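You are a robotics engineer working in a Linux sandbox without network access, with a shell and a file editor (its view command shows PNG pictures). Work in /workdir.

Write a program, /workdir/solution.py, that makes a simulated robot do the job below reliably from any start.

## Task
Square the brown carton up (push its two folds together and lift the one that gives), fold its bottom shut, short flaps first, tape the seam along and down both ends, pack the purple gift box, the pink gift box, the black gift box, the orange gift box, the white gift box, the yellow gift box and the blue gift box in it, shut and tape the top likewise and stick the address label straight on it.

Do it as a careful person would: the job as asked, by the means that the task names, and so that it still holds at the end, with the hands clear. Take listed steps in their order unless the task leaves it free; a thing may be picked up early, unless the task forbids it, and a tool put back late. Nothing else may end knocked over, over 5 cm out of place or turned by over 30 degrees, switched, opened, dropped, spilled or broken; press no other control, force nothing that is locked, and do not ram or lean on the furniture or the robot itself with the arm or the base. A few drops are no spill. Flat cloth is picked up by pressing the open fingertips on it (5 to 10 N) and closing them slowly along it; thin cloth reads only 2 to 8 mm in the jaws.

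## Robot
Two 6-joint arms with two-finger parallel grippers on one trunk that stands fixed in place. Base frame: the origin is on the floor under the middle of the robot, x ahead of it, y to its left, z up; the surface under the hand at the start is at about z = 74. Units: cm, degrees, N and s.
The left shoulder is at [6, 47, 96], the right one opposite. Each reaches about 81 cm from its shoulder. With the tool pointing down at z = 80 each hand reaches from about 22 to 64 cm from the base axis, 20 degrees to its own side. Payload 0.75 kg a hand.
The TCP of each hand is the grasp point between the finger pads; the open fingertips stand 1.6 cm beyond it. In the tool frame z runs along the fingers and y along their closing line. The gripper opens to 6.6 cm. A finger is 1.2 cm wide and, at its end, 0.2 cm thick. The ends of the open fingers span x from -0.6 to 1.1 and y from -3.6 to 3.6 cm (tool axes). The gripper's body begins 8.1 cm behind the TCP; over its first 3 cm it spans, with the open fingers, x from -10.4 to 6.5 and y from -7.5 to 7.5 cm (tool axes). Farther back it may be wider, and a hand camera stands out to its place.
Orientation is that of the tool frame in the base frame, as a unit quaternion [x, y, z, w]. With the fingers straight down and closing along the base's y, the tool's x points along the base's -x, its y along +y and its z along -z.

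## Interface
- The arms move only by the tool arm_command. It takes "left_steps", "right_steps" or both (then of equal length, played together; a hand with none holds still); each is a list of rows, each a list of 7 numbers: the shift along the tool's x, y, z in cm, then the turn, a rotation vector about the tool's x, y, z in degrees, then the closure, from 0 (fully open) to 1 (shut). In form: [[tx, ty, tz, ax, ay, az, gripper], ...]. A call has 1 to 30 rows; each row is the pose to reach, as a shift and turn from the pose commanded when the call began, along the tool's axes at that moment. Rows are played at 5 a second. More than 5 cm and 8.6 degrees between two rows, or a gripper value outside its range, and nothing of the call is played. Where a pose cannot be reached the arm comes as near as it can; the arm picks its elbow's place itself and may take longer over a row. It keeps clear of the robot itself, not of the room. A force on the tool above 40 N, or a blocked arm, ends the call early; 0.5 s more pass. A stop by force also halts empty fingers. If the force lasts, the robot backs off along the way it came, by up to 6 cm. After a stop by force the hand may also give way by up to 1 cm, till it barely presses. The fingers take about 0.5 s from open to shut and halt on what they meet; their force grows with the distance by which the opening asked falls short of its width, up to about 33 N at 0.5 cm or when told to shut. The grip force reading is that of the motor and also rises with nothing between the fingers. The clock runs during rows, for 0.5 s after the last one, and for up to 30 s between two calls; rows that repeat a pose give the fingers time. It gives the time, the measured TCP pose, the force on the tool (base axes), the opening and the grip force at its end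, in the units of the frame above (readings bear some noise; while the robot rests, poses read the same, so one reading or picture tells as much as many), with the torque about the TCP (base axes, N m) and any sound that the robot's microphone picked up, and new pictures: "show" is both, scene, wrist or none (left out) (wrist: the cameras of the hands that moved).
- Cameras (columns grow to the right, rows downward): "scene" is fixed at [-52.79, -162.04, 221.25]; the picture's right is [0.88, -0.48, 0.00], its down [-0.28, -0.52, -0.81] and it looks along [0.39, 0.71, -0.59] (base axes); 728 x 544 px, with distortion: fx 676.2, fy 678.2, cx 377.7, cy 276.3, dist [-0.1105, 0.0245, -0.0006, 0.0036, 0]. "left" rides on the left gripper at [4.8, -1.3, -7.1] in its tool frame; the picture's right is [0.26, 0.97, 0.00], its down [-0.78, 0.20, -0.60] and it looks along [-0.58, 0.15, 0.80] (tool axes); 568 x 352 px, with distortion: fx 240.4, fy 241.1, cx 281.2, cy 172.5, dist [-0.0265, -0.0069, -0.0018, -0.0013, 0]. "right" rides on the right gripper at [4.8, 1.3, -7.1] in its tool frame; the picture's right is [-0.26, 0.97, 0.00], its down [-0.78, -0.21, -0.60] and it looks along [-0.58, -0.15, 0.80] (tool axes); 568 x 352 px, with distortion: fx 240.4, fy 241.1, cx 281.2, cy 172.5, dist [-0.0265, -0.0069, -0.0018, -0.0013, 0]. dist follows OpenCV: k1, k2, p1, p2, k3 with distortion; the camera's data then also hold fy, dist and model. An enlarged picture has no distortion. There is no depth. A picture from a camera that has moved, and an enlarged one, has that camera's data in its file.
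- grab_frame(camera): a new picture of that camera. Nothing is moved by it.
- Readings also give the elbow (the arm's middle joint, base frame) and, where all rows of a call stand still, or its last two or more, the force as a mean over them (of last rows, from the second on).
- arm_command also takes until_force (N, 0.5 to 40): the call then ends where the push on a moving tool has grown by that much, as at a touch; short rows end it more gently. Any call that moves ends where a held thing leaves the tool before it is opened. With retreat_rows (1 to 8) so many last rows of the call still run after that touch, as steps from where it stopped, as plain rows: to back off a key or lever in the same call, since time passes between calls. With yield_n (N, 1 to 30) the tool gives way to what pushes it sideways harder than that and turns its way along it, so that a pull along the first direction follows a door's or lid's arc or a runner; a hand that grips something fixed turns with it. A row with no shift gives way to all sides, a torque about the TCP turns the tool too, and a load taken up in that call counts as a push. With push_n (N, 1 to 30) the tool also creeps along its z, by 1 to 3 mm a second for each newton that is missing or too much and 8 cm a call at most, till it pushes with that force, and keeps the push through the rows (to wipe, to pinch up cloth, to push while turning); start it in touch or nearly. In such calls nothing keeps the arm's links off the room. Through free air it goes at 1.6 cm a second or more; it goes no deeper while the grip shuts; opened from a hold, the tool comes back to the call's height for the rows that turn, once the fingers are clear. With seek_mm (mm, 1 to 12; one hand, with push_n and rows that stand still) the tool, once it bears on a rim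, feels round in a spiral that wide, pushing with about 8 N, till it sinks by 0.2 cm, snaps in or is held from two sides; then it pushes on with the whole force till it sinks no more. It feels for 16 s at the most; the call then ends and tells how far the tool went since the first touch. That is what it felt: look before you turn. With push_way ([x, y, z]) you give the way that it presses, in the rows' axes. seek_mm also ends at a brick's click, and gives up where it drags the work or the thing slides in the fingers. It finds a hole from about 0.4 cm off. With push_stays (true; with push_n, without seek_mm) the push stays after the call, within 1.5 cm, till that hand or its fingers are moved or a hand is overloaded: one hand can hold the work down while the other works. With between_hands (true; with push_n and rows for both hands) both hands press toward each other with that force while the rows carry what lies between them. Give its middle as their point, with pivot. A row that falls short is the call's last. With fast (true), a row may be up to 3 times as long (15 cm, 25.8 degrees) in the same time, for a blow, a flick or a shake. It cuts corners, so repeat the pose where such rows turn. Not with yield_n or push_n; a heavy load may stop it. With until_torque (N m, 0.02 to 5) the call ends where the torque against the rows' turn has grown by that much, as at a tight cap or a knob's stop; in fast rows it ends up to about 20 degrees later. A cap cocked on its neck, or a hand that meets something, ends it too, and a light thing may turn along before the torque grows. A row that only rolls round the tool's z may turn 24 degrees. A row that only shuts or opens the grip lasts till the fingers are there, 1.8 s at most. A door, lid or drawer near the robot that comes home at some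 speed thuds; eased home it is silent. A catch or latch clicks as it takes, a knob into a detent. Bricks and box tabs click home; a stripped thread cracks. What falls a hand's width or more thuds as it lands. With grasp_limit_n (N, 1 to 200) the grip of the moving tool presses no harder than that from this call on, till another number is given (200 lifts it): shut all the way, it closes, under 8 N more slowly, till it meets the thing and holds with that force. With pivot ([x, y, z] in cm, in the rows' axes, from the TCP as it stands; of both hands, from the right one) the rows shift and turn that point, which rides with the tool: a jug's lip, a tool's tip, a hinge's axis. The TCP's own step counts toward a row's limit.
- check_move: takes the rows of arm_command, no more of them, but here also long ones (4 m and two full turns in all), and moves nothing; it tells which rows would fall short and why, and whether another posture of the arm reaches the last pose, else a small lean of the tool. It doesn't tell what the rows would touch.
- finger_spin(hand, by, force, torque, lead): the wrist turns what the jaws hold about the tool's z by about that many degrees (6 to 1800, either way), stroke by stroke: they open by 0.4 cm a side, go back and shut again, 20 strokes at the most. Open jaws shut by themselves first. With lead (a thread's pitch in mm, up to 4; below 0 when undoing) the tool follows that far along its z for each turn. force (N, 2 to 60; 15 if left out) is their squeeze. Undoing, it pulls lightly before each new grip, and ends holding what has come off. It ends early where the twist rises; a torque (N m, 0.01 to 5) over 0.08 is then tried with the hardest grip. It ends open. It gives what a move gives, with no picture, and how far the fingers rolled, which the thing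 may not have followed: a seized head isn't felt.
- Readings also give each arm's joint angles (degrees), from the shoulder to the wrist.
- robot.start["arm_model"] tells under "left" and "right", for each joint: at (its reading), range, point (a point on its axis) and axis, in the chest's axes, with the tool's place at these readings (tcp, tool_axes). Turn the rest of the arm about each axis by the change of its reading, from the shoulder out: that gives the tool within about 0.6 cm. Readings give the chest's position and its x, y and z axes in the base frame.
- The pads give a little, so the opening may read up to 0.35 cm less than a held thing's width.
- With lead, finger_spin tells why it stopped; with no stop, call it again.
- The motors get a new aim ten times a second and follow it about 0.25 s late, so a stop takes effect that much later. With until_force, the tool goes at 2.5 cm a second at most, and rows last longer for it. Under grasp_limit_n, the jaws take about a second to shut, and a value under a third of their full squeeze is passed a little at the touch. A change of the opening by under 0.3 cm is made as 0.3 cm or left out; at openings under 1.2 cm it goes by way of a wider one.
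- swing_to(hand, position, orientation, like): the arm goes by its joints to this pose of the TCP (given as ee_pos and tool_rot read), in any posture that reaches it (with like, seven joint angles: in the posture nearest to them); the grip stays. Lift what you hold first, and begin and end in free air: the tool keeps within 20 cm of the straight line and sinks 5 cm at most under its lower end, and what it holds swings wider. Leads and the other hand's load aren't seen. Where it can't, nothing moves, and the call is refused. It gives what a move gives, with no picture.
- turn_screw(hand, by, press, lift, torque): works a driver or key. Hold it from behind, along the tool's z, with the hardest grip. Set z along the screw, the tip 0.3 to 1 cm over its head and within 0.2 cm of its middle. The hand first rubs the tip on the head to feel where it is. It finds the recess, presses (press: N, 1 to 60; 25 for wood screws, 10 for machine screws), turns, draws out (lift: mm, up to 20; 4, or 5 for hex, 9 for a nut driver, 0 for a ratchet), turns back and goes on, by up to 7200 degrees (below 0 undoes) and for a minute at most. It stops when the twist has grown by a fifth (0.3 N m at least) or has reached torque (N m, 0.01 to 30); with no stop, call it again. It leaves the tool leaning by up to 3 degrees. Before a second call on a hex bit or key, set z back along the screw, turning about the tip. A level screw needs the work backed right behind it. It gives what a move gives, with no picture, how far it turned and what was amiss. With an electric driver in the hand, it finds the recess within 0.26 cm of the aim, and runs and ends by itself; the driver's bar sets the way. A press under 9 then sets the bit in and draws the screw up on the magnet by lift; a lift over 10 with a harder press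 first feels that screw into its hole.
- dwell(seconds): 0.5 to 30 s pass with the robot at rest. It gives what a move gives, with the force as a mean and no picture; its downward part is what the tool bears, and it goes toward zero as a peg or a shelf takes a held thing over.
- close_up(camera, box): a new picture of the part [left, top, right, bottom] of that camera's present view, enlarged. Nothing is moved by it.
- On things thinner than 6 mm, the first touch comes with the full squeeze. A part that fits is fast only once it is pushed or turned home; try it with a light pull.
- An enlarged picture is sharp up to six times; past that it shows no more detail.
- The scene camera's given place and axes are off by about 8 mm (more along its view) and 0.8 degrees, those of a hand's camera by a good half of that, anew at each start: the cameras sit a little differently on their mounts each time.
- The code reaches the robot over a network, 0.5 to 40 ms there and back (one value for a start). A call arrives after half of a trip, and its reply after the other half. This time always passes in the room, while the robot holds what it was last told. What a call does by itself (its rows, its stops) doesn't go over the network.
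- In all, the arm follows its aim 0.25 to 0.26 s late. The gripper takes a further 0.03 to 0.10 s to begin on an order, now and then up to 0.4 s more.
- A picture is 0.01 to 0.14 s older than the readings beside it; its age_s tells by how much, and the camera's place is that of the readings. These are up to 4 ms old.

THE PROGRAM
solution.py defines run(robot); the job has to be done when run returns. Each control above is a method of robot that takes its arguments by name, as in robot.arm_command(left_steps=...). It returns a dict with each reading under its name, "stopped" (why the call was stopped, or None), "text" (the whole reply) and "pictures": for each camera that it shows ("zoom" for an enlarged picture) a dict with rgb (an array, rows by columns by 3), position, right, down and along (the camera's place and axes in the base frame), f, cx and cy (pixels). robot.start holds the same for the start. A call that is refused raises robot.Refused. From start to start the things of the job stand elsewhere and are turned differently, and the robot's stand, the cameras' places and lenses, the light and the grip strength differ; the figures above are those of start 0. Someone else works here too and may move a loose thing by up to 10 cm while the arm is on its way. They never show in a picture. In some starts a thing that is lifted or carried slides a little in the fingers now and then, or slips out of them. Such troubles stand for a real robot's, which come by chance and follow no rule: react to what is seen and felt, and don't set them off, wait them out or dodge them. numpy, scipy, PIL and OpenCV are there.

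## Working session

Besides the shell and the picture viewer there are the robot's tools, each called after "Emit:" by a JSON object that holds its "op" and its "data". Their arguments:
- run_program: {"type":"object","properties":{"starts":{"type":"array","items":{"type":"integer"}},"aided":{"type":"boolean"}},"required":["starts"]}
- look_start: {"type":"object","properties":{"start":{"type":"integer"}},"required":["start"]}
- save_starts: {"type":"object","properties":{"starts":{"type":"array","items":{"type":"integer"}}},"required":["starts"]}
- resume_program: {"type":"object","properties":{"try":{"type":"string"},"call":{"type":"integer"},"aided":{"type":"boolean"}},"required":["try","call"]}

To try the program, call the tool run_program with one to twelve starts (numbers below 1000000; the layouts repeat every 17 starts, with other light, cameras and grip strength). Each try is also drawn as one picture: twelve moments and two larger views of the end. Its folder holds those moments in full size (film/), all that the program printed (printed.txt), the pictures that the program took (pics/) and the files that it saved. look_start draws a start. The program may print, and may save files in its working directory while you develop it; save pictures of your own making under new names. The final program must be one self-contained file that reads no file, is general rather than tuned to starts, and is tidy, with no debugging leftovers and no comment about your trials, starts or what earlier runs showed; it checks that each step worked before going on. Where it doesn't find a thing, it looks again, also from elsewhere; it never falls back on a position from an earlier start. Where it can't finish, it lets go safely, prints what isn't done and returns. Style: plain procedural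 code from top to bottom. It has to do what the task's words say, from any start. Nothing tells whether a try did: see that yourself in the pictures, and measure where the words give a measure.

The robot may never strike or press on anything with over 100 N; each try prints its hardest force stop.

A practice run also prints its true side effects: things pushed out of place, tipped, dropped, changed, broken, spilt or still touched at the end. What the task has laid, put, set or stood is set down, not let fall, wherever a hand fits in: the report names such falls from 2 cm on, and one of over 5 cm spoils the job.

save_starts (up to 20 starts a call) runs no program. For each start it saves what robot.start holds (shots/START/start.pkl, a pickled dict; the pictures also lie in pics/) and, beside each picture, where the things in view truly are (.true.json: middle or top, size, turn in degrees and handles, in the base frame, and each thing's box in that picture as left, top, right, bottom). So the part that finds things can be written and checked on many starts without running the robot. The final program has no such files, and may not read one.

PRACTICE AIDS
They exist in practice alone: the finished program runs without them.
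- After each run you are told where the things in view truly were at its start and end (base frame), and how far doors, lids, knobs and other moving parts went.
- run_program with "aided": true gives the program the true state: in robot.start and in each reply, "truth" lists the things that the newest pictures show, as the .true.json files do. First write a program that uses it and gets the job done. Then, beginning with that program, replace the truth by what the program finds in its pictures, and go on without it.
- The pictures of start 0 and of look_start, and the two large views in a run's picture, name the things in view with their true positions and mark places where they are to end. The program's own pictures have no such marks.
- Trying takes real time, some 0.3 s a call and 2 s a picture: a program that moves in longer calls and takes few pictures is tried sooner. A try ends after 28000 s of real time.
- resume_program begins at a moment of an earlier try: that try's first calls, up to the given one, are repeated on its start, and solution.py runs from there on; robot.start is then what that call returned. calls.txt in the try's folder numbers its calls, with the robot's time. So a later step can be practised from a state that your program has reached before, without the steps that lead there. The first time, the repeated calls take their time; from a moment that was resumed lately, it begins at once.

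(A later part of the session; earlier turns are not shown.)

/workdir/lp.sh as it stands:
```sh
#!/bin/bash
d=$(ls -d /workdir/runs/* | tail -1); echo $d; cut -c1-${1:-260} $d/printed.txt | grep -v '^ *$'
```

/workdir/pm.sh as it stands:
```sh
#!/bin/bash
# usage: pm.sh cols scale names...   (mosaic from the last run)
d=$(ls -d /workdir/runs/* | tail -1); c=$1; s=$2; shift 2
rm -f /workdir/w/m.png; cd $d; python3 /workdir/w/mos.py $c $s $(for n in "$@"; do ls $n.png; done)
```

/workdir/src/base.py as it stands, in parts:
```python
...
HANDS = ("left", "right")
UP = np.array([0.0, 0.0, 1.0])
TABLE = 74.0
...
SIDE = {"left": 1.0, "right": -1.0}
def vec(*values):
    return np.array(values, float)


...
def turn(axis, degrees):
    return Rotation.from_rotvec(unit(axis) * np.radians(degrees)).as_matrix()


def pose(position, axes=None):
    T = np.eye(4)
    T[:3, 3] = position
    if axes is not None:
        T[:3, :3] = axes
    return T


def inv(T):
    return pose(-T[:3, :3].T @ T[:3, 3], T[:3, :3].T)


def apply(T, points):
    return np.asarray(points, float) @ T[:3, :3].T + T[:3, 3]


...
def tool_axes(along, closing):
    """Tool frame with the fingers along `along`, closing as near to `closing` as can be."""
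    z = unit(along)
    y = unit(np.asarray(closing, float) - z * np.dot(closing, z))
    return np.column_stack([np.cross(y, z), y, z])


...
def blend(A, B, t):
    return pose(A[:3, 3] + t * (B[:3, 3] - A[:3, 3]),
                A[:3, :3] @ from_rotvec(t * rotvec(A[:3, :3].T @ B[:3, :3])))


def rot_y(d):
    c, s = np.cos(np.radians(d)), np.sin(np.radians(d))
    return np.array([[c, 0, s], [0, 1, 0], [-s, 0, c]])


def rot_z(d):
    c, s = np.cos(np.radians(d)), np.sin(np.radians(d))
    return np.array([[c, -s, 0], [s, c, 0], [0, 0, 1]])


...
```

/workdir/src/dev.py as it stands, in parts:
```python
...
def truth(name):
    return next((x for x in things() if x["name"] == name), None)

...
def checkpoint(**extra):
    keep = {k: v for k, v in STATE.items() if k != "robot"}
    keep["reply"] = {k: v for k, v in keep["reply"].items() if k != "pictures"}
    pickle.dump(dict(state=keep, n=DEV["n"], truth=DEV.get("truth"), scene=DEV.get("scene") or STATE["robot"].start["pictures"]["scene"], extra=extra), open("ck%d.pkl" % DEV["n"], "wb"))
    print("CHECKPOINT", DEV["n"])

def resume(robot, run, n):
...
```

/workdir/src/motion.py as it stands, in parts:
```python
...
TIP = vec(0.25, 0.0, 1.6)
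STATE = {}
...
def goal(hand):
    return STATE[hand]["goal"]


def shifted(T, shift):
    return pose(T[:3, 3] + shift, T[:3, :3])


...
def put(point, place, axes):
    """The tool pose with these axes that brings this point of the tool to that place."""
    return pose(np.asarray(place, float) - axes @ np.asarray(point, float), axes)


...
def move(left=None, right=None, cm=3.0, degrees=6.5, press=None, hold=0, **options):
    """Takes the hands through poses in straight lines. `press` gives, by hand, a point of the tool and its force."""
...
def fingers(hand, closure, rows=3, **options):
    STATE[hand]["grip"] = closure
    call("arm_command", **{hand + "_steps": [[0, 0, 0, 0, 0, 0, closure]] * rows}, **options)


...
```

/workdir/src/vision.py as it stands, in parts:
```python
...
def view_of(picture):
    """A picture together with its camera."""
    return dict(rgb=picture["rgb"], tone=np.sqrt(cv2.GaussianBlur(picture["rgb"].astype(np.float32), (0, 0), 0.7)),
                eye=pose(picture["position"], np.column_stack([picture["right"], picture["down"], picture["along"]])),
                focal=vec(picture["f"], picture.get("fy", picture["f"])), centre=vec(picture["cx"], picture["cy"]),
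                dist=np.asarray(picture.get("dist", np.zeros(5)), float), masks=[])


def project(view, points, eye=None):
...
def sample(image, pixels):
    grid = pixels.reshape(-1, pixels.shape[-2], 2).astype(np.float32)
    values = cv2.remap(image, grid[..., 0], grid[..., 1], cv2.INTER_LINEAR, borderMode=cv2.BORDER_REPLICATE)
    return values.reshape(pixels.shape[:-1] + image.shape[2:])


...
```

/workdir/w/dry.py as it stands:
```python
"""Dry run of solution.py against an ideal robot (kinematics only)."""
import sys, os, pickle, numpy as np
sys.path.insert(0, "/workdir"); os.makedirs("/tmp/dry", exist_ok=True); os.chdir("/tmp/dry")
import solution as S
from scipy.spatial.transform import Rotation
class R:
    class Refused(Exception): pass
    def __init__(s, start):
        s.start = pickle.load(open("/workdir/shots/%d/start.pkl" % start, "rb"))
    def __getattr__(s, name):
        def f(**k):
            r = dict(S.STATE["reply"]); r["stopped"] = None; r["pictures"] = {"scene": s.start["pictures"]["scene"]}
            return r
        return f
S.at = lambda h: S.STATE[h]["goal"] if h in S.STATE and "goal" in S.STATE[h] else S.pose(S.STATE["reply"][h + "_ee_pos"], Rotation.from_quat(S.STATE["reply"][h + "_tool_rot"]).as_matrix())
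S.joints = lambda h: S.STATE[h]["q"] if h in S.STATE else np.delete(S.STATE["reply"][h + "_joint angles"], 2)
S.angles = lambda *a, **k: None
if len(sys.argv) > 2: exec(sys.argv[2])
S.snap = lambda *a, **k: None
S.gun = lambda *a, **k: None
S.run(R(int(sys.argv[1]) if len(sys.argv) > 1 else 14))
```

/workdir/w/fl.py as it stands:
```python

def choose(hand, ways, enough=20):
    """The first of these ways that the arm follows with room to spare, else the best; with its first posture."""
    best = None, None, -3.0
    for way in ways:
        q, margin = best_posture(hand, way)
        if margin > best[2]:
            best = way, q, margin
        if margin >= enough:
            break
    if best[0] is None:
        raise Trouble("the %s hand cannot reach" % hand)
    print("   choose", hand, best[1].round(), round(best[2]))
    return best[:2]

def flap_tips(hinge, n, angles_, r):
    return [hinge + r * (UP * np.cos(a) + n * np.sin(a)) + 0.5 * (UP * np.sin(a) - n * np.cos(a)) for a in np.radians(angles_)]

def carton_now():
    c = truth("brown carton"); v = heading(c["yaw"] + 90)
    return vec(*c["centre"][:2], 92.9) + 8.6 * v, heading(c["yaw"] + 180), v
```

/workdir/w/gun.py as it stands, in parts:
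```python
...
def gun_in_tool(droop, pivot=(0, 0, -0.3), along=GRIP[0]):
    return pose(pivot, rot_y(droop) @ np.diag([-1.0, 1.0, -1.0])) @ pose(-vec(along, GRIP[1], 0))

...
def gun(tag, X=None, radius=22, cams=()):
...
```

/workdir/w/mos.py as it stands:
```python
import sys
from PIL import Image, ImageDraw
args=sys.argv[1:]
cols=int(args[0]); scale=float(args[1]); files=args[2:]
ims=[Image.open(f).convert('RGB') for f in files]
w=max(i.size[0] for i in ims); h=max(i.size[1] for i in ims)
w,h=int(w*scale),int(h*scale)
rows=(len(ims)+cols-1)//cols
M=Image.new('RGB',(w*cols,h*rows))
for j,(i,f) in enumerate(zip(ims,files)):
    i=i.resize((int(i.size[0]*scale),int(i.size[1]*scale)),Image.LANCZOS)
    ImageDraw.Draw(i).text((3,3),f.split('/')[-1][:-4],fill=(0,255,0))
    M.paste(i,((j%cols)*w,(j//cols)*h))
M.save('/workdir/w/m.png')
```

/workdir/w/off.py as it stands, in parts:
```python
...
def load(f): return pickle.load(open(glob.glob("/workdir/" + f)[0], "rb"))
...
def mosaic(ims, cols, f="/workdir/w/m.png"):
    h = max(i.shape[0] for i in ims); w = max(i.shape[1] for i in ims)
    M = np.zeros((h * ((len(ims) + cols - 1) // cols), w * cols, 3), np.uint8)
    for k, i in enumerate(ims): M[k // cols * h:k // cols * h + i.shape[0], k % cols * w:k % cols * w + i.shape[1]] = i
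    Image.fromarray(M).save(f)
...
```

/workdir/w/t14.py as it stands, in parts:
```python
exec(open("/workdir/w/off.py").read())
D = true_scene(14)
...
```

Emit:
{"op": "resume_program", "data": {"try": "035_start14", "call": 55, "aided": true}}

```text
start 14: the program ran to its end; ended at 147 s after 34 calls; force stops 0; side effects: order carton back bottom is still touched; order carton front bottom is still touched; picture: runs/058_start14/film.png
truly, at the start (base frame, cm): brown carton middle [45.9, 2.7, 74.2], turned -89.0 degrees; purple gift box middle [57.8, 40.5, 75.9], turned -136.0 degrees; brown carton inside top [41.4, 2.6, 82.8], turned -89.0 degrees; pink gift box middle [43.4, 30.6, 75.9], turned -79.0 degrees; black gift box middle [35.3, 38.9, 75.9], turned 1.0 degrees; orange gift box middle [43.5, 44.0, 75.9], turned 94.0 degrees; white gift box middle [33.1, -46.1, 75.9], turned 173.0 degrees; yellow gift box middle [46.2, -47.7, 75.9], turned 86.0 degrees; blue gift box middle [57.9, -45.5, 75.9], turned 121.0 degrees; address label middle [62.5, 25.3, 81.5], turned -79.0 degrees; brown carton left bottom flap middle [36.9, 6.1, 74.9], turned to 0.0 degrees (shut 90.0, open 0.0); brown carton back bottom flap middle [36.8, -14.4, 75.2], turned to 0.0 degrees (shut 90.0, open 0.0); brown carton left wall middle [45.9, 6.2, 74.9], turned to 2.0 degrees (shut 90.0, open 0.0); brown carton right bottom flap middle [37.2, -17.9, 74.5], turned to -0.0 degrees (shut 90.0, open 0.0); brown carton front bottom flap middle [36.5, 2.5, 74.2], turned to 0.0 degrees (shut 90.0, open 0.0); brown carton back wall middle [46.2, -14.3, 75.2], turned to 178.0 degrees (shut 90.0, open 0.0)
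truly, at the end (base frame, cm): brown carton middle [33.3, -7.0, 87.7], turned -56.0 degrees; purple gift box middle [57.8, 40.5, 75.9], turned -136.0 degrees; brown carton inside top [40.5, -2.1, 92.1], turned -56.0 degrees; pink gift box middle [43.4, 30.6, 75.9], turned -79.0 degrees; black gift box middle [35.3, 38.9, 75.9], turned 1.0 degrees; orange gift box middle [43.5, 44.0, 75.9], turned 94.0 degrees; white gift box middle [33.1, -46.1, 75.9], turned 173.0 degrees; yellow gift box middle [46.2, -47.7, 75.9], turned 86.0 degrees; blue gift box middle [57.8, -46.2, 75.9], turned 118.0 degrees; address label middle [62.5, 25.3, 81.5], turned -79.0 degrees; brown carton front bottom flap middle [33.5, -6.9, 97.0], turned to 3.0 degrees (shut 90.0, open 0.0); brown carton back bottom flap middle [47.3, 2.4, 97.0], turned to 6.9 degrees (shut 90.0, open 0.0); brown carton back wall middle [47.8, 2.6, 87.7], turned to 90.5 degrees (shut 90.0, open 0.0); brown carton left bottom flap middle [36.0, 4.4, 93.4], turned to 76.2 degrees (shut 90.0, open 0.0); brown carton right bottom flap middle [45.1, -8.8, 93.6], turned to 73.8 degrees (shut 90.0, open 0.0); brown carton left wall middle [33.7, 7.9, 87.6], turned to 89.5 degrees (shut 90.0, open 0.0)
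truly, parts that move: brown carton left bottom flap turns from 90 (shut) to 0 (open) degrees: 0 at the start, 0 to 125.9 on the way, 76.2 at the end; brown carton back bottom flap turns from 90 (shut) to 0 (open) degrees: 0 at the start, -1.5 to 8.6 on the way, 6.9 at the end; brown carton left wall turns from 90 (shut) to 0 (open) degrees: 2 at the start, 2 to 90 on the way, 89.5 at the end; brown carton right bottom flap turns from 90 (shut) to 0 (open) degrees: -0 at the start, -0.5 to 121.9 on the way, 73.8 at the end; brown carton front bottom flap turns from 90 (shut) to 0 (open) degrees: 0 at the start, -1.5 to 9.5 on the way, 3 at the end; brown carton back wall turns from 90 (shut) to 0 (open) degrees: 178 at the start, 90 to 178 on the way, 90.5 at the end; brown carton right wall turns from 90 (shut) to 0 (open) degrees: 85.3 at the start, 85.3 to 87.7 on the way, 87.7 at the end
 -3.8, 92.1], -53.0, None); lB 76; lW 89; rB 74
stopped: stopped in row 4 (left hand): the arm was blocked (hand on something outside); the commanded pose is now the measured one
84  l pos [47.8  4.4 99.2] lag [ 0.2  0.2 -0. ] rot [ 0.  -0.   0.2] F [2. 0. 0.] w 0.0 q [36 31 68 36 57 80]
84  r pos [32.1 -7.8 97.2] lag [-0.  0. -0.] rot [ 0.1  0.1 -0.1] F [-0. -0. -0.] w 0.0 q [ 60   6 105 -13  40  25]
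    85 C ([32.6, -6.8, 87.6], -58.0, 90); bB 6; bW 90; fB 3; i ([40.0, -2.2, 92.1], -58.0, None); lB 76; lW 89; rB 73
stopped: stopped in row 12 (left hand): the arm was blocked (hand on something outside); the commanded pose is now the measured one
88  l pos [48.1  4.7 99.2] lag [0.2 0.1 0. ] rot [-0.2 -0.1  0.2] F [ 5. -2.  3.] w 0.0 q [36 30 69 36 56 81]
88  r pos [32.1 -7.3 96.2] lag [-0.  0.  0.] rot [ 0.1  0.1 -0.1] F [-1.  1. -1.] w 0.0 q [ 60   8 105 -13  39  25]
    89 C ([33.3, -7.0, 87.7], -56.0, 90); bB 6; bW 90; fB 3; i ([40.5, -2.1, 92.1], -56.0, None); lB 76; lW 89; rB 73
```

```bash
cd /workdir
cat w/maps.py; cat w/off.py; ls w/*.png
```

```text
import json, glob, numpy as np, cv2
exec(open('/workdir/src/base.py').read())
K=2.9
tiles=[]
for s in range(17):
    T={}
    for f in glob.glob(f'/workdir/shots/{s}/pics/*.true.json'):
        for t in json.load(open(f))['things']: T.setdefault(t['name'],t)
    im=np.full((int(80*K),int(130*K),3),255,np.uint8)
    px=lambda p:(int((62-p[1])*K),int((88-p[0])*K))
    def rect(c,yaw,a,b,col,th=-1,off=(0,0)):
        e=heading(yaw);n=heading(yaw+90)
        P=np.array([px(np.array([c[0],c[1],0])+e*(i*a/2+off[0])+n*(j*b/2+off[1])) for i,j in((1,1),(1,-1),(-1,-1),(-1,1))])
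        if th<0: cv2.fillPoly(im,[P],col)
        else: cv2.polylines(im,[P],True,col,th)
    for x in range(20,90,20): cv2.line(im,px((x,70)),px((x,-70)),(220,220,220))
    for y in range(-60,70,20): cv2.line(im,px((0,y)),px((90,y)),(220,220,220) if y else (150,150,150))
    c=T.get('brown carton')
    if c:
        rect(c['centre'],c['yaw'],41,27.5,(140,190,220),off=(8.5,0)); rect(c['centre'],c['yaw'],24,27.5,(40,90,120),1)
    cols=dict(purple=(160,40,120),pink=(200,170,255),black=(0,0,0),orange=(0,130,255),white=(190,190,190),yellow=(0,220,240),blue=(255,60,0))
    for n,t in T.items():
        if 'gift box' in n and 'goal' not in n: rect(t['centre'],t['yaw'],5,5,cols[n.split()[0]])
        if n=='label feeder': rect(t['centre'],t['yaw'],12,12,(80,80,80))
        if n=='red tape gun': rect(t['centre'],t['yaw'],30.7,12.6,(0,0,255),1)
    if 'address label' in T: t=T['address label']; rect(t['centre'],t['yaw'],7.6,11.4,(0,160,0),1)
    cv2.putText(im,str(s),(3,15),0,0.5,(0,0,0))
    cv2.rectangle(im,(0,0),(im.shape[1]-1,im.shape[0]-1),(0,0,0))
    tiles.append(im)
tiles+= [tiles[0]*0+255]*3
cv2.imwrite('/workdir/w/m.png',np.vstack([np.hstack(tiles[i:i+4]) for i in range(0,20,4)]))
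import sys, pickle, glob, json
for f in ("base", "motion", "vision", "shapes"): exec(open("/workdir/src/%s.py" % f).read())
from PIL import Image
np.set_printoptions(precision=2, suppress=True, linewidth=200)
def load(f): return pickle.load(open(glob.glob("/workdir/" + f)[0], "rb"))
def tlist(t): return t["things"] if isinstance(t, dict) else t
def overlay(view, solids, scale=2, box=None, colour=(0, 255, 0), others=(), im=None):
    if im is None: im = cv2.resize(view["rgb"], None, fx=scale, fy=scale, interpolation=cv2.INTER_CUBIC)
    for p in project(view, marked(corners_of(solids), edge_marks(solids, view, 5 / scale * 2, others))):
        cv2.circle(im, tuple(np.round((p + 0.5) * scale - 0.5).astype(int).tolist()), 1, colour, -1)
    if box is not None: im = im[int(box[1] * scale):int(box[3] * scale), int(box[0] * scale):int(box[2] * scale)]
    return im
def mosaic(ims, cols, f="/workdir/w/m.png"):
    h = max(i.shape[0] for i in ims); w = max(i.shape[1] for i in ims)
    M = np.zeros((h * ((len(ims) + cols - 1) // cols), w * cols, 3), np.uint8)
    for k, i in enumerate(ims): M[k // cols * h:k // cols * h + i.shape[0], k % cols * w:k % cols * w + i.shape[1]] = i
    Image.fromarray(M).save(f)
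def true_scene(start):
    """Correction (in the base frame) of the scene camera at this start, from the true gift boxes."""
    st = load("shots/%d/start.pkl" % start); v = view_of(st["pictures"]["scene"])
    T = json.load(open("/workdir/shots/%d/pics/000_scene.true.json" % start))["things"]
    S = [gift_solid(flat_pose(*t["centre"][:2], t["yaw"])) for t in T if "gift" in t["name"]]
    x, e, s = fit_edges([v], lambda x: (S, [v["eye"] @ nudge(x)]), np.zeros(6), [1, 1, 1.5, 1, 1, 1], (14, 10, 7, 5, 3, 2, 2), 3)
    print("scene", x, e, s)
    return v["eye"] @ nudge(x) @ inv(v["eye"])
w/m.png
w/m0.png
w/m1.png
w/m2.png
```

```bash
cd /workdir && python3 w/maps.py && python3 w/mos.py 4 0.5 $(for s in 0 1 2 3 4 5 6 7 8 9 10 11 12 13 15 16; do echo shots/$s/pics/000_scene.png; done) ; cp w/m.png w/m1.png; python3 w/maps.py
```

```text
(no output)
```

View /workdir/w/m.png

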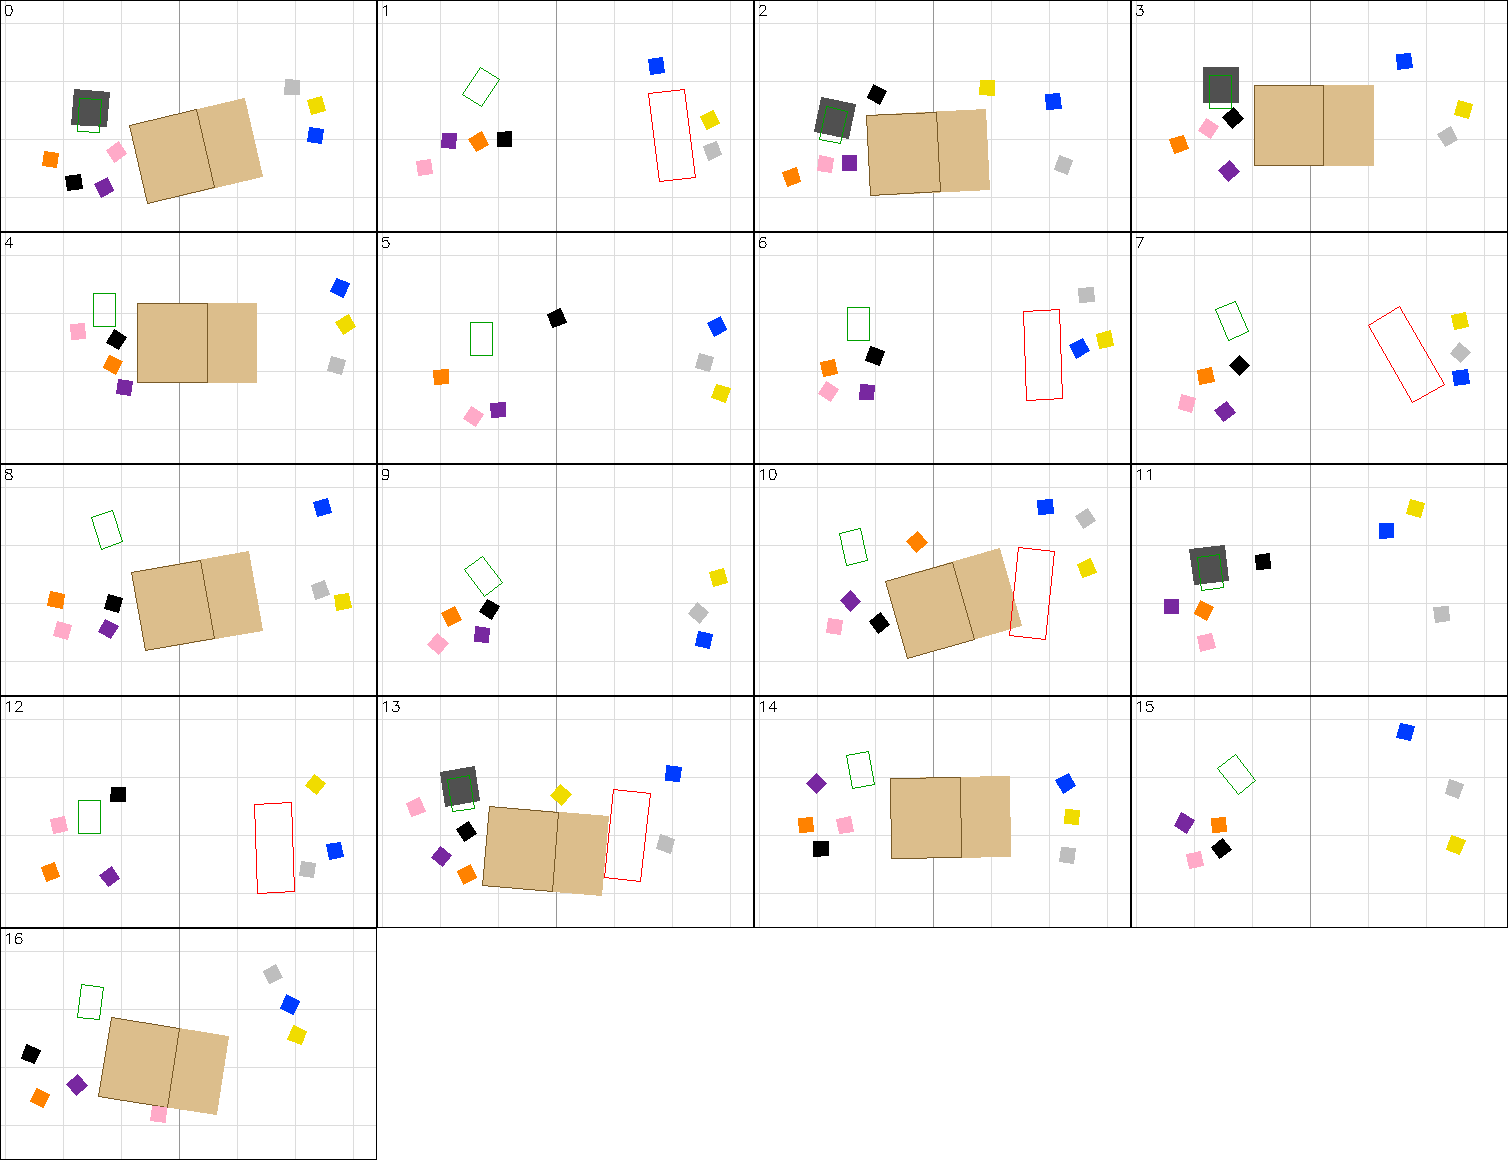

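View /workdir/w/m1.png

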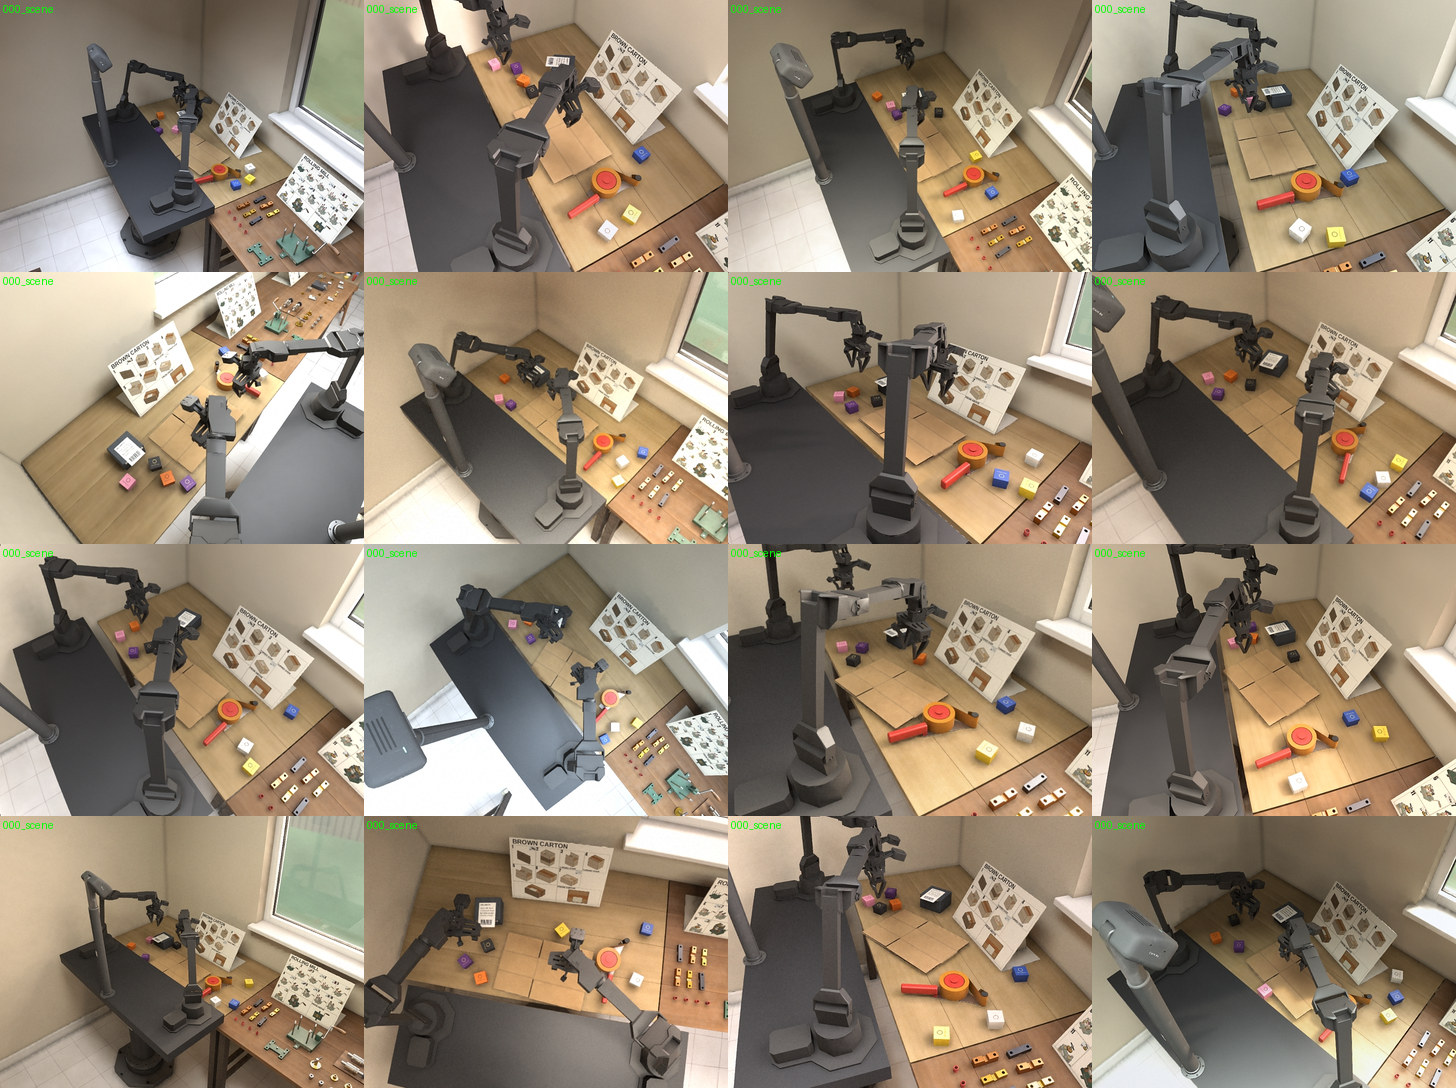

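```bash
cd /workdir && cat > w/t15.py <<'EOF'
exec(open('/workdir/w/off.py').read())
K=2.9; ims=[]
xs=np.arange(88,10,-1/K); ys=np.arange(62,-68,-1/K)
G=np.stack(np.broadcast_arrays(xs[:,None],ys[None,:],74.0),-1)
for s in range(17):
    v=view_of(load("shots/%d/start.pkl"%s)["pictures"]["scene"])
    im=sample(v["rgb"],project(v,G.reshape(-1,3)).reshape(G.shape[:2]+(2,))).copy()
    for x in (20,30,70):
        for y in range(0,im.shape[1],6): im[int((88-x)*K),y]=(0,255,0)
    cv2.putText(im,str(s),(3,15),0,0.5,(0,255,0)); ims.append(im)
mosaic(ims,4)
EOF
python3 w/t15.py
```

```text
(no output)
```

View /workdir/w/m.png

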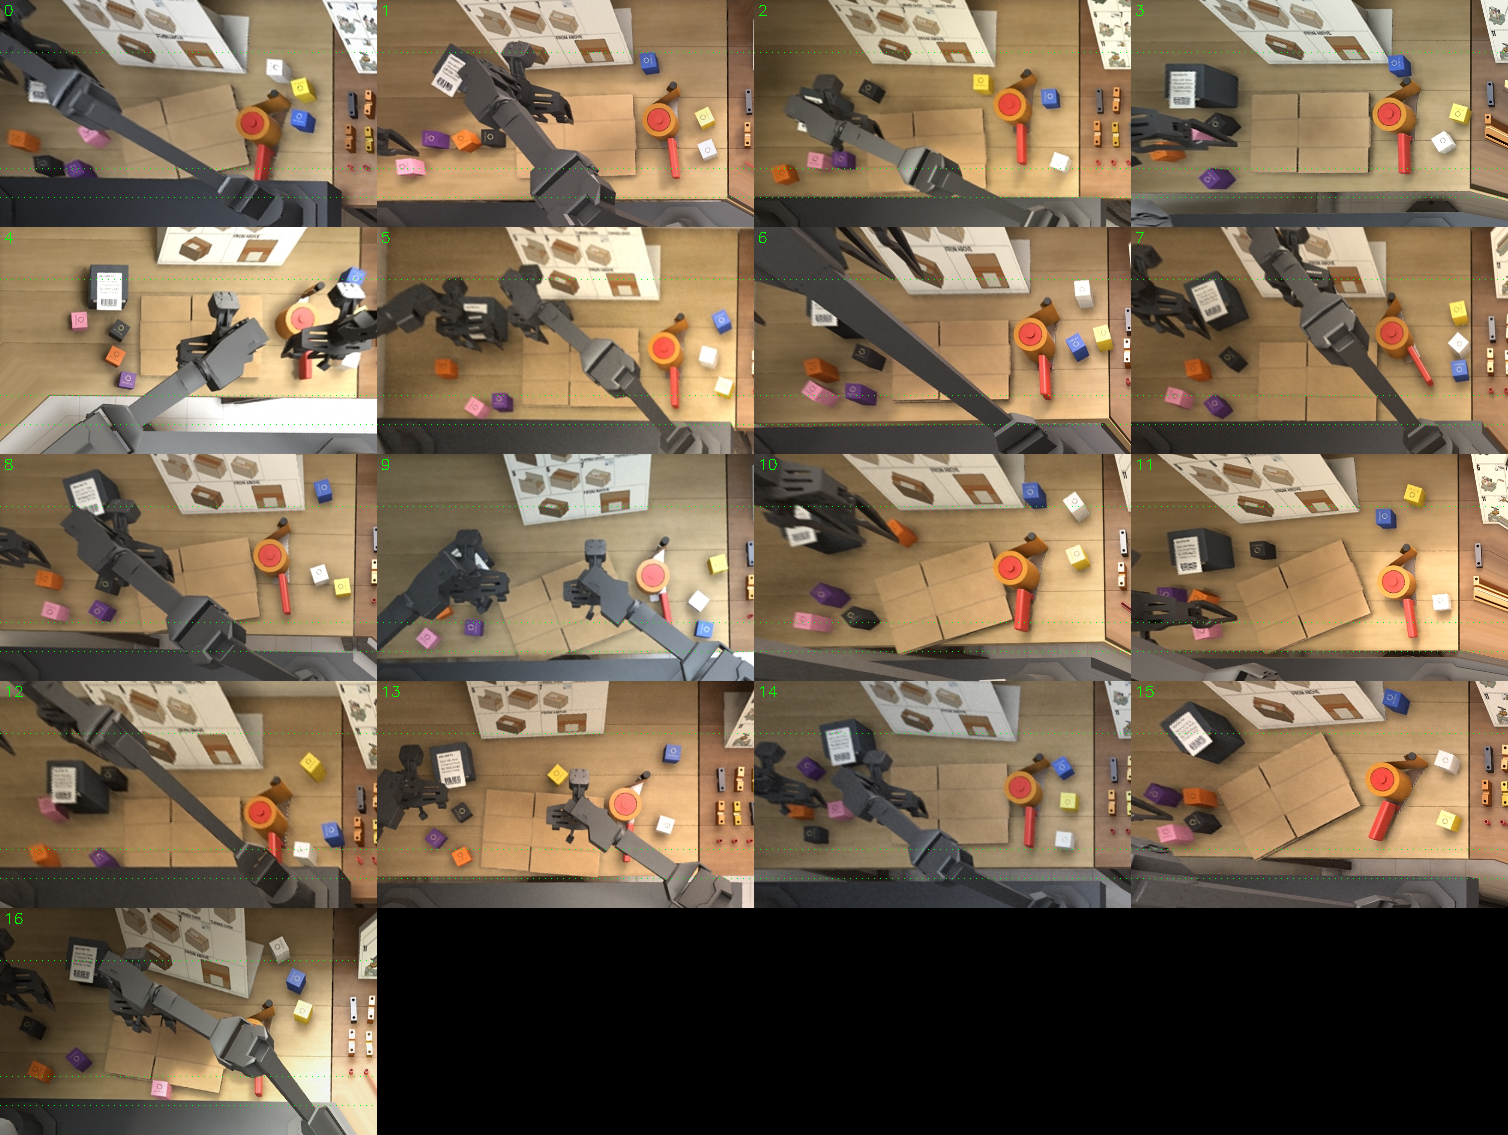

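```bash
cd /workdir
cat > w/act.py <<'EOF'

HALF = vec(12.15, 8.7, 5.05)
FLAP = 8.6

def rot_x(d):
    return turn((1, 0, 0), d)

def gun_grip(G, pitch, droop):
    """The tool's pose on the handle of the gun that lay at G and is raised about its nose by `pitch`."""
    nose = pose((15.3, 0, -2.9))
    return G @ nose @ pose((0, 0, 0), rot_y(pitch)) @ inv(nose) @ inv(gun_in_tool(droop, (0.25, 0, 1.4)))

def squeeze_ways(C0, C1, squeeze, beta, rho0):
    R = C1[:3, :3] @ C0[:3, :3].T
    ways = {}
    for h in HANDS:
        s = SIDE[h]
        rho = rot_x(rho0) @ UP
        axes = tool_axes(s * np.cos(np.radians(beta)) * vec(1, 0, 0) - np.sin(np.radians(beta)) * rho, np.cross(rho, (s, 0, 0)))
        hold = lambda gap: put(TIP, vec(-s * (HALF[0] + 0.5 + gap), 0, 0), axes)
        way = [shifted(C0 @ hold(4), 10 * UP), C0 @ hold(2), C0 @ hold(-squeeze)]
        for t in np.linspace(0, 1, 10):
            C = blend(C0, C1, t)
            low = apply(C, [(0, y, z) for y in (-8.9, 8.9) for z in (-13.7, 5.2)])[:, 2].min()
            way.append(shifted(C, (TABLE + 2 - low) * UP) @ hold(-squeeze))
        way += [C1 @ hold(-squeeze), C1 @ hold(2), shifted(C1 @ hold(4), 10 * UP)]
        ways[h] = way
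    return ways
EOF
cat > w/e34.py <<'EOF'

def trial(robot):
    resume(robot, 55, 183)
    G = pose(vec(46.2, -33.2, 76.9), rot_z(-3))
    move(right=shifted(goal("right"), UP * 8)); 
    move(right=shifted(gun_grip(G, 70, 135), 6 * UP)); gun("over")
    move(right=[gun_grip(G, p, np.interp(p, [0, 70], [20, 135])) for p in (70, 60, 50, 40)], cm=1.5); gun("half")
    STATE["right"]["load"] = None
    move(right=[gun_grip(G, p, np.interp(p, [0, 70], [20, 135])) for p in (30, 20, 10, 0)], cm=1.5); gun("down")
    fingers("right", 0.0, 4); move(right=shifted(goal("right"), 15 * UP)); gun("free")
    checkpoint()
    g = truth("red tape gun"); G = pose(vec(*g["centre"][:2], 76.9), rot_z(g["yaw"]))
    T = gun_grip(G, 0, 20)
    move(right=shifted(T, 4 * UP)); move(right=T, cm=1); fingers("right", 1, 5); gun("gripped", cams=["right"])
    move(right=[gun_grip(G, p, np.interp(p, [0, 90], [20, 135])) for p in range(0, 91, 10)], cm=1.5); gun("raised")
    move(right=shifted(goal("right"), 4 * UP)); gun("lifted")
    move(right=pose(goal("right")[:3, 3], turn(goal("right")[:3, 1], -15) @ goal("right")[:3, :3])); gun("tilted", cams=["right"])
    checkpoint()
EOF
./mk.sh src/base.py src/motion.py src/dev.py w/fl.py w/gun.py w/act.py w/e34.py && python3 w/dry.py 14 'S.truth=lambda n:dict(centre=(46,-33),yaw=0)' 2>&1 | cut -c1-200 | tail -3
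```

```text
473 /workdir/solution.py
CHECKPOINT 189
CHECKPOINT 195
                                                                                                                                                                                                        
```

Emit:
{"op": "resume_program", "data": {"try": "055_start14", "call": 183, "aided": true}}

```text
start 14: the program crashed; ended at 259 s after 10 calls; force stops 0; side effects: order carton back bottom is still touched; picture: runs/059_start14/film.png
truly, at the start (base frame, cm): brown carton middle [45.9, 2.7, 74.2], turned -89.0 degrees; purple gift box middle [57.8, 40.5, 75.9], turned -136.0 degrees; brown carton inside top [41.4, 2.6, 82.8], turned -89.0 degrees; pink gift box middle [43.4, 30.6, 75.9], turned -79.0 degrees; black gift box middle [35.3, 38.9, 75.9], turned 1.0 degrees; orange gift box middle [43.5, 44.0, 75.9], turned 94.0 degrees; white gift box middle [33.1, -46.1, 75.9], turned 173.0 degrees; yellow gift box middle [46.2, -47.7, 75.9], turned 86.0 degrees; blue gift box middle [57.9, -45.5, 75.9], turned 121.0 degrees; address label middle [62.5, 25.3, 81.5], turned -79.0 degrees; brown carton left bottom flap middle [36.9, 6.1, 74.9], turned to 0.0 degrees (shut 90.0, open 0.0); brown carton back bottom flap middle [36.8, -14.4, 75.2], turned to 0.0 degrees (shut 90.0, open 0.0); brown carton left wall middle [45.9, 6.2, 74.9], turned to 2.0 degrees (shut 90.0, open 0.0); brown carton right bottom flap middle [37.2, -17.9, 74.5], turned to -0.0 degrees (shut 90.0, open 0.0); brown carton front bottom flap middle [36.5, 2.5, 74.2], turned to 0.0 degrees (shut 90.0, open 0.0); brown carton back wall middle [46.2, -14.3, 75.2], turned to 178.0 degrees (shut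 90.0, open 0.0)
truly, at the end (base frame, cm): brown carton middle [29.1, -9.0, 87.6], turned -52.0 degrees; purple gift box middle [57.8, 40.5, 75.9], turned -136.0 degrees; brown carton inside top [36.0, -3.7, 92.1], turned -52.0 degrees; pink gift box middle [43.4, 30.6, 75.9], turned -79.0 degrees; black gift box middle [35.3, 38.9, 75.9], turned 1.0 degrees; orange gift box middle [43.5, 44.0, 75.9], turned 94.0 degrees; white gift box middle [33.1, -46.1, 75.9], turned 173.0 degrees; yellow gift box middle [46.2, -47.7, 75.9], turned 86.0 degrees; blue gift box middle [57.6, -46.4, 75.9], turned 121.0 degrees; address label middle [62.5, 25.3, 81.5], turned -79.0 degrees; brown carton back bottom flap middle [39.8, -1.6, 92.7], turned to 90.3 degrees (shut 90.0, open 0.0); brown carton back wall middle [43.2, 1.1, 87.6], turned to 92.3 degrees (shut 90.0, open 0.0); brown carton right bottom flap middle [41.1, -10.1, 92.3], turned to 90.0 degrees (shut 90.0, open 0.0); brown carton front bottom flap middle [32.5, -6.4, 92.7], turned to 90.2 degrees (shut 90.0, open 0.0); brown carton left bottom flap middle [31.2, 2.2, 92.3], turned to 90.0 degrees (shut 90.0, open 0.0); brown carton right wall middle [43.6, -13.6, 87.6], turned to 87.7 degrees (shut 90.0, open 0.0)
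truly, parts that move: brown carton left bottom flap turns from 90 (shut) to 0 (open) degrees: 0 at the start, 0 to 90 on the way, 90 at the end; brown carton back bottom flap turns from 90 (shut) to 0 (open) degrees: 0 at the start, 0 to 90.3 on the way, 90.3 at the end; brown carton left wall turns from 90 (shut) to 0 (open) degrees: 2 at the start, 2 to 2 on the way, 2 at the end; brown carton right bottom flap turns from 90 (shut) to 0 (open) degrees: -0 at the start, -0 to 90 on the way, 90 at the end; brown carton front bottom flap turns from 90 (shut) to 0 (open) degrees: 0 at the start, 0 to 90.2 on the way, 90.2 at the end; brown carton back wall turns from 90 (shut) to 0 (open) degrees: 178 at the start, 92.3 to 178 on the way, 92.3 at the end; brown carton right wall turns from 90 (shut) to 0 (open) degrees: 87.7 at the start, 87.7 to 87.7 on the way, 87.7 at the end
    over 186 None tilt 76 yaw 3.0 centre [59.4, -33.2, 94.6] handle [57.0, -35.1, 103.6] in tool [6.3 2.4 7.4] [-0.9  0.3  1.5] droop 140 w 2.19
    half 188 None tilt 45 yaw -2.0 centre [52.9, -32.8, 86.6] handle [46.2, -34.4, 93.1] in tool [-0.8  2.2  9.6] [-1.   0.3  0.4] droop 91 w 2.19
    down 190 None tilt 4 yaw -4.0 centre [47.3, -33.0, 78.0] handle [37.9, -34.1, 78.7] in tool [-8.3  1.8  3.4] [ 0.3  0.4 -0.5] droop 24 w 2.19
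CHECKPOINT 193
Traceback (most recent call last):
  File "solution.py", line 379, in run
    trial(robot)
    ~~~~~^^^^^^^
  File "solution.py", line 467, in trial
    g = truth("red tape gun"); G = pose(vec(*g["centre"][:2], 76.9), rot_z(g["yaw"]))
                                             ~^^^^^^^^^^
TypeError: 'NoneType' object is not subscriptable
```

```bash
cd /workdir && ./lp.sh 190; ./pm.sh 4 0.5 'z*' 'r*[0-9]'
```

```text
/workdir/runs/059_start14
    over 186 None tilt 76 yaw 3.0 centre [59.4, -33.2, 94.6] handle [57.0, -35.1, 103.6] in tool [6.3 2.4 7.4] [-0.9  0.3  1.5] droop 140 w 2.19
    half 188 None tilt 45 yaw -2.0 centre [52.9, -32.8, 86.6] handle [46.2, -34.4, 93.1] in tool [-0.8  2.2  9.6] [-1.   0.3  0.4] droop 91 w 2.19
    down 190 None tilt 4 yaw -4.0 centre [47.3, -33.0, 78.0] handle [37.9, -34.1, 78.7] in tool [-8.3  1.8  3.4] [ 0.3  0.4 -0.5] droop 24 w 2.19
CHECKPOINT 193
Traceback (most recent call last):
  File "solution.py", line 379, in run
    trial(robot)
    ~~~~~^^^^^^^
  File "solution.py", line 467, in trial
    g = truth("red tape gun"); G = pose(vec(*g["centre"][:2], 76.9), rot_z(g["yaw"]))
                                             ~^^^^^^^^^^
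TypeError: 'NoneType' object is not subscriptablels: cannot access 'r*[0-9].png': No such file or directory
```

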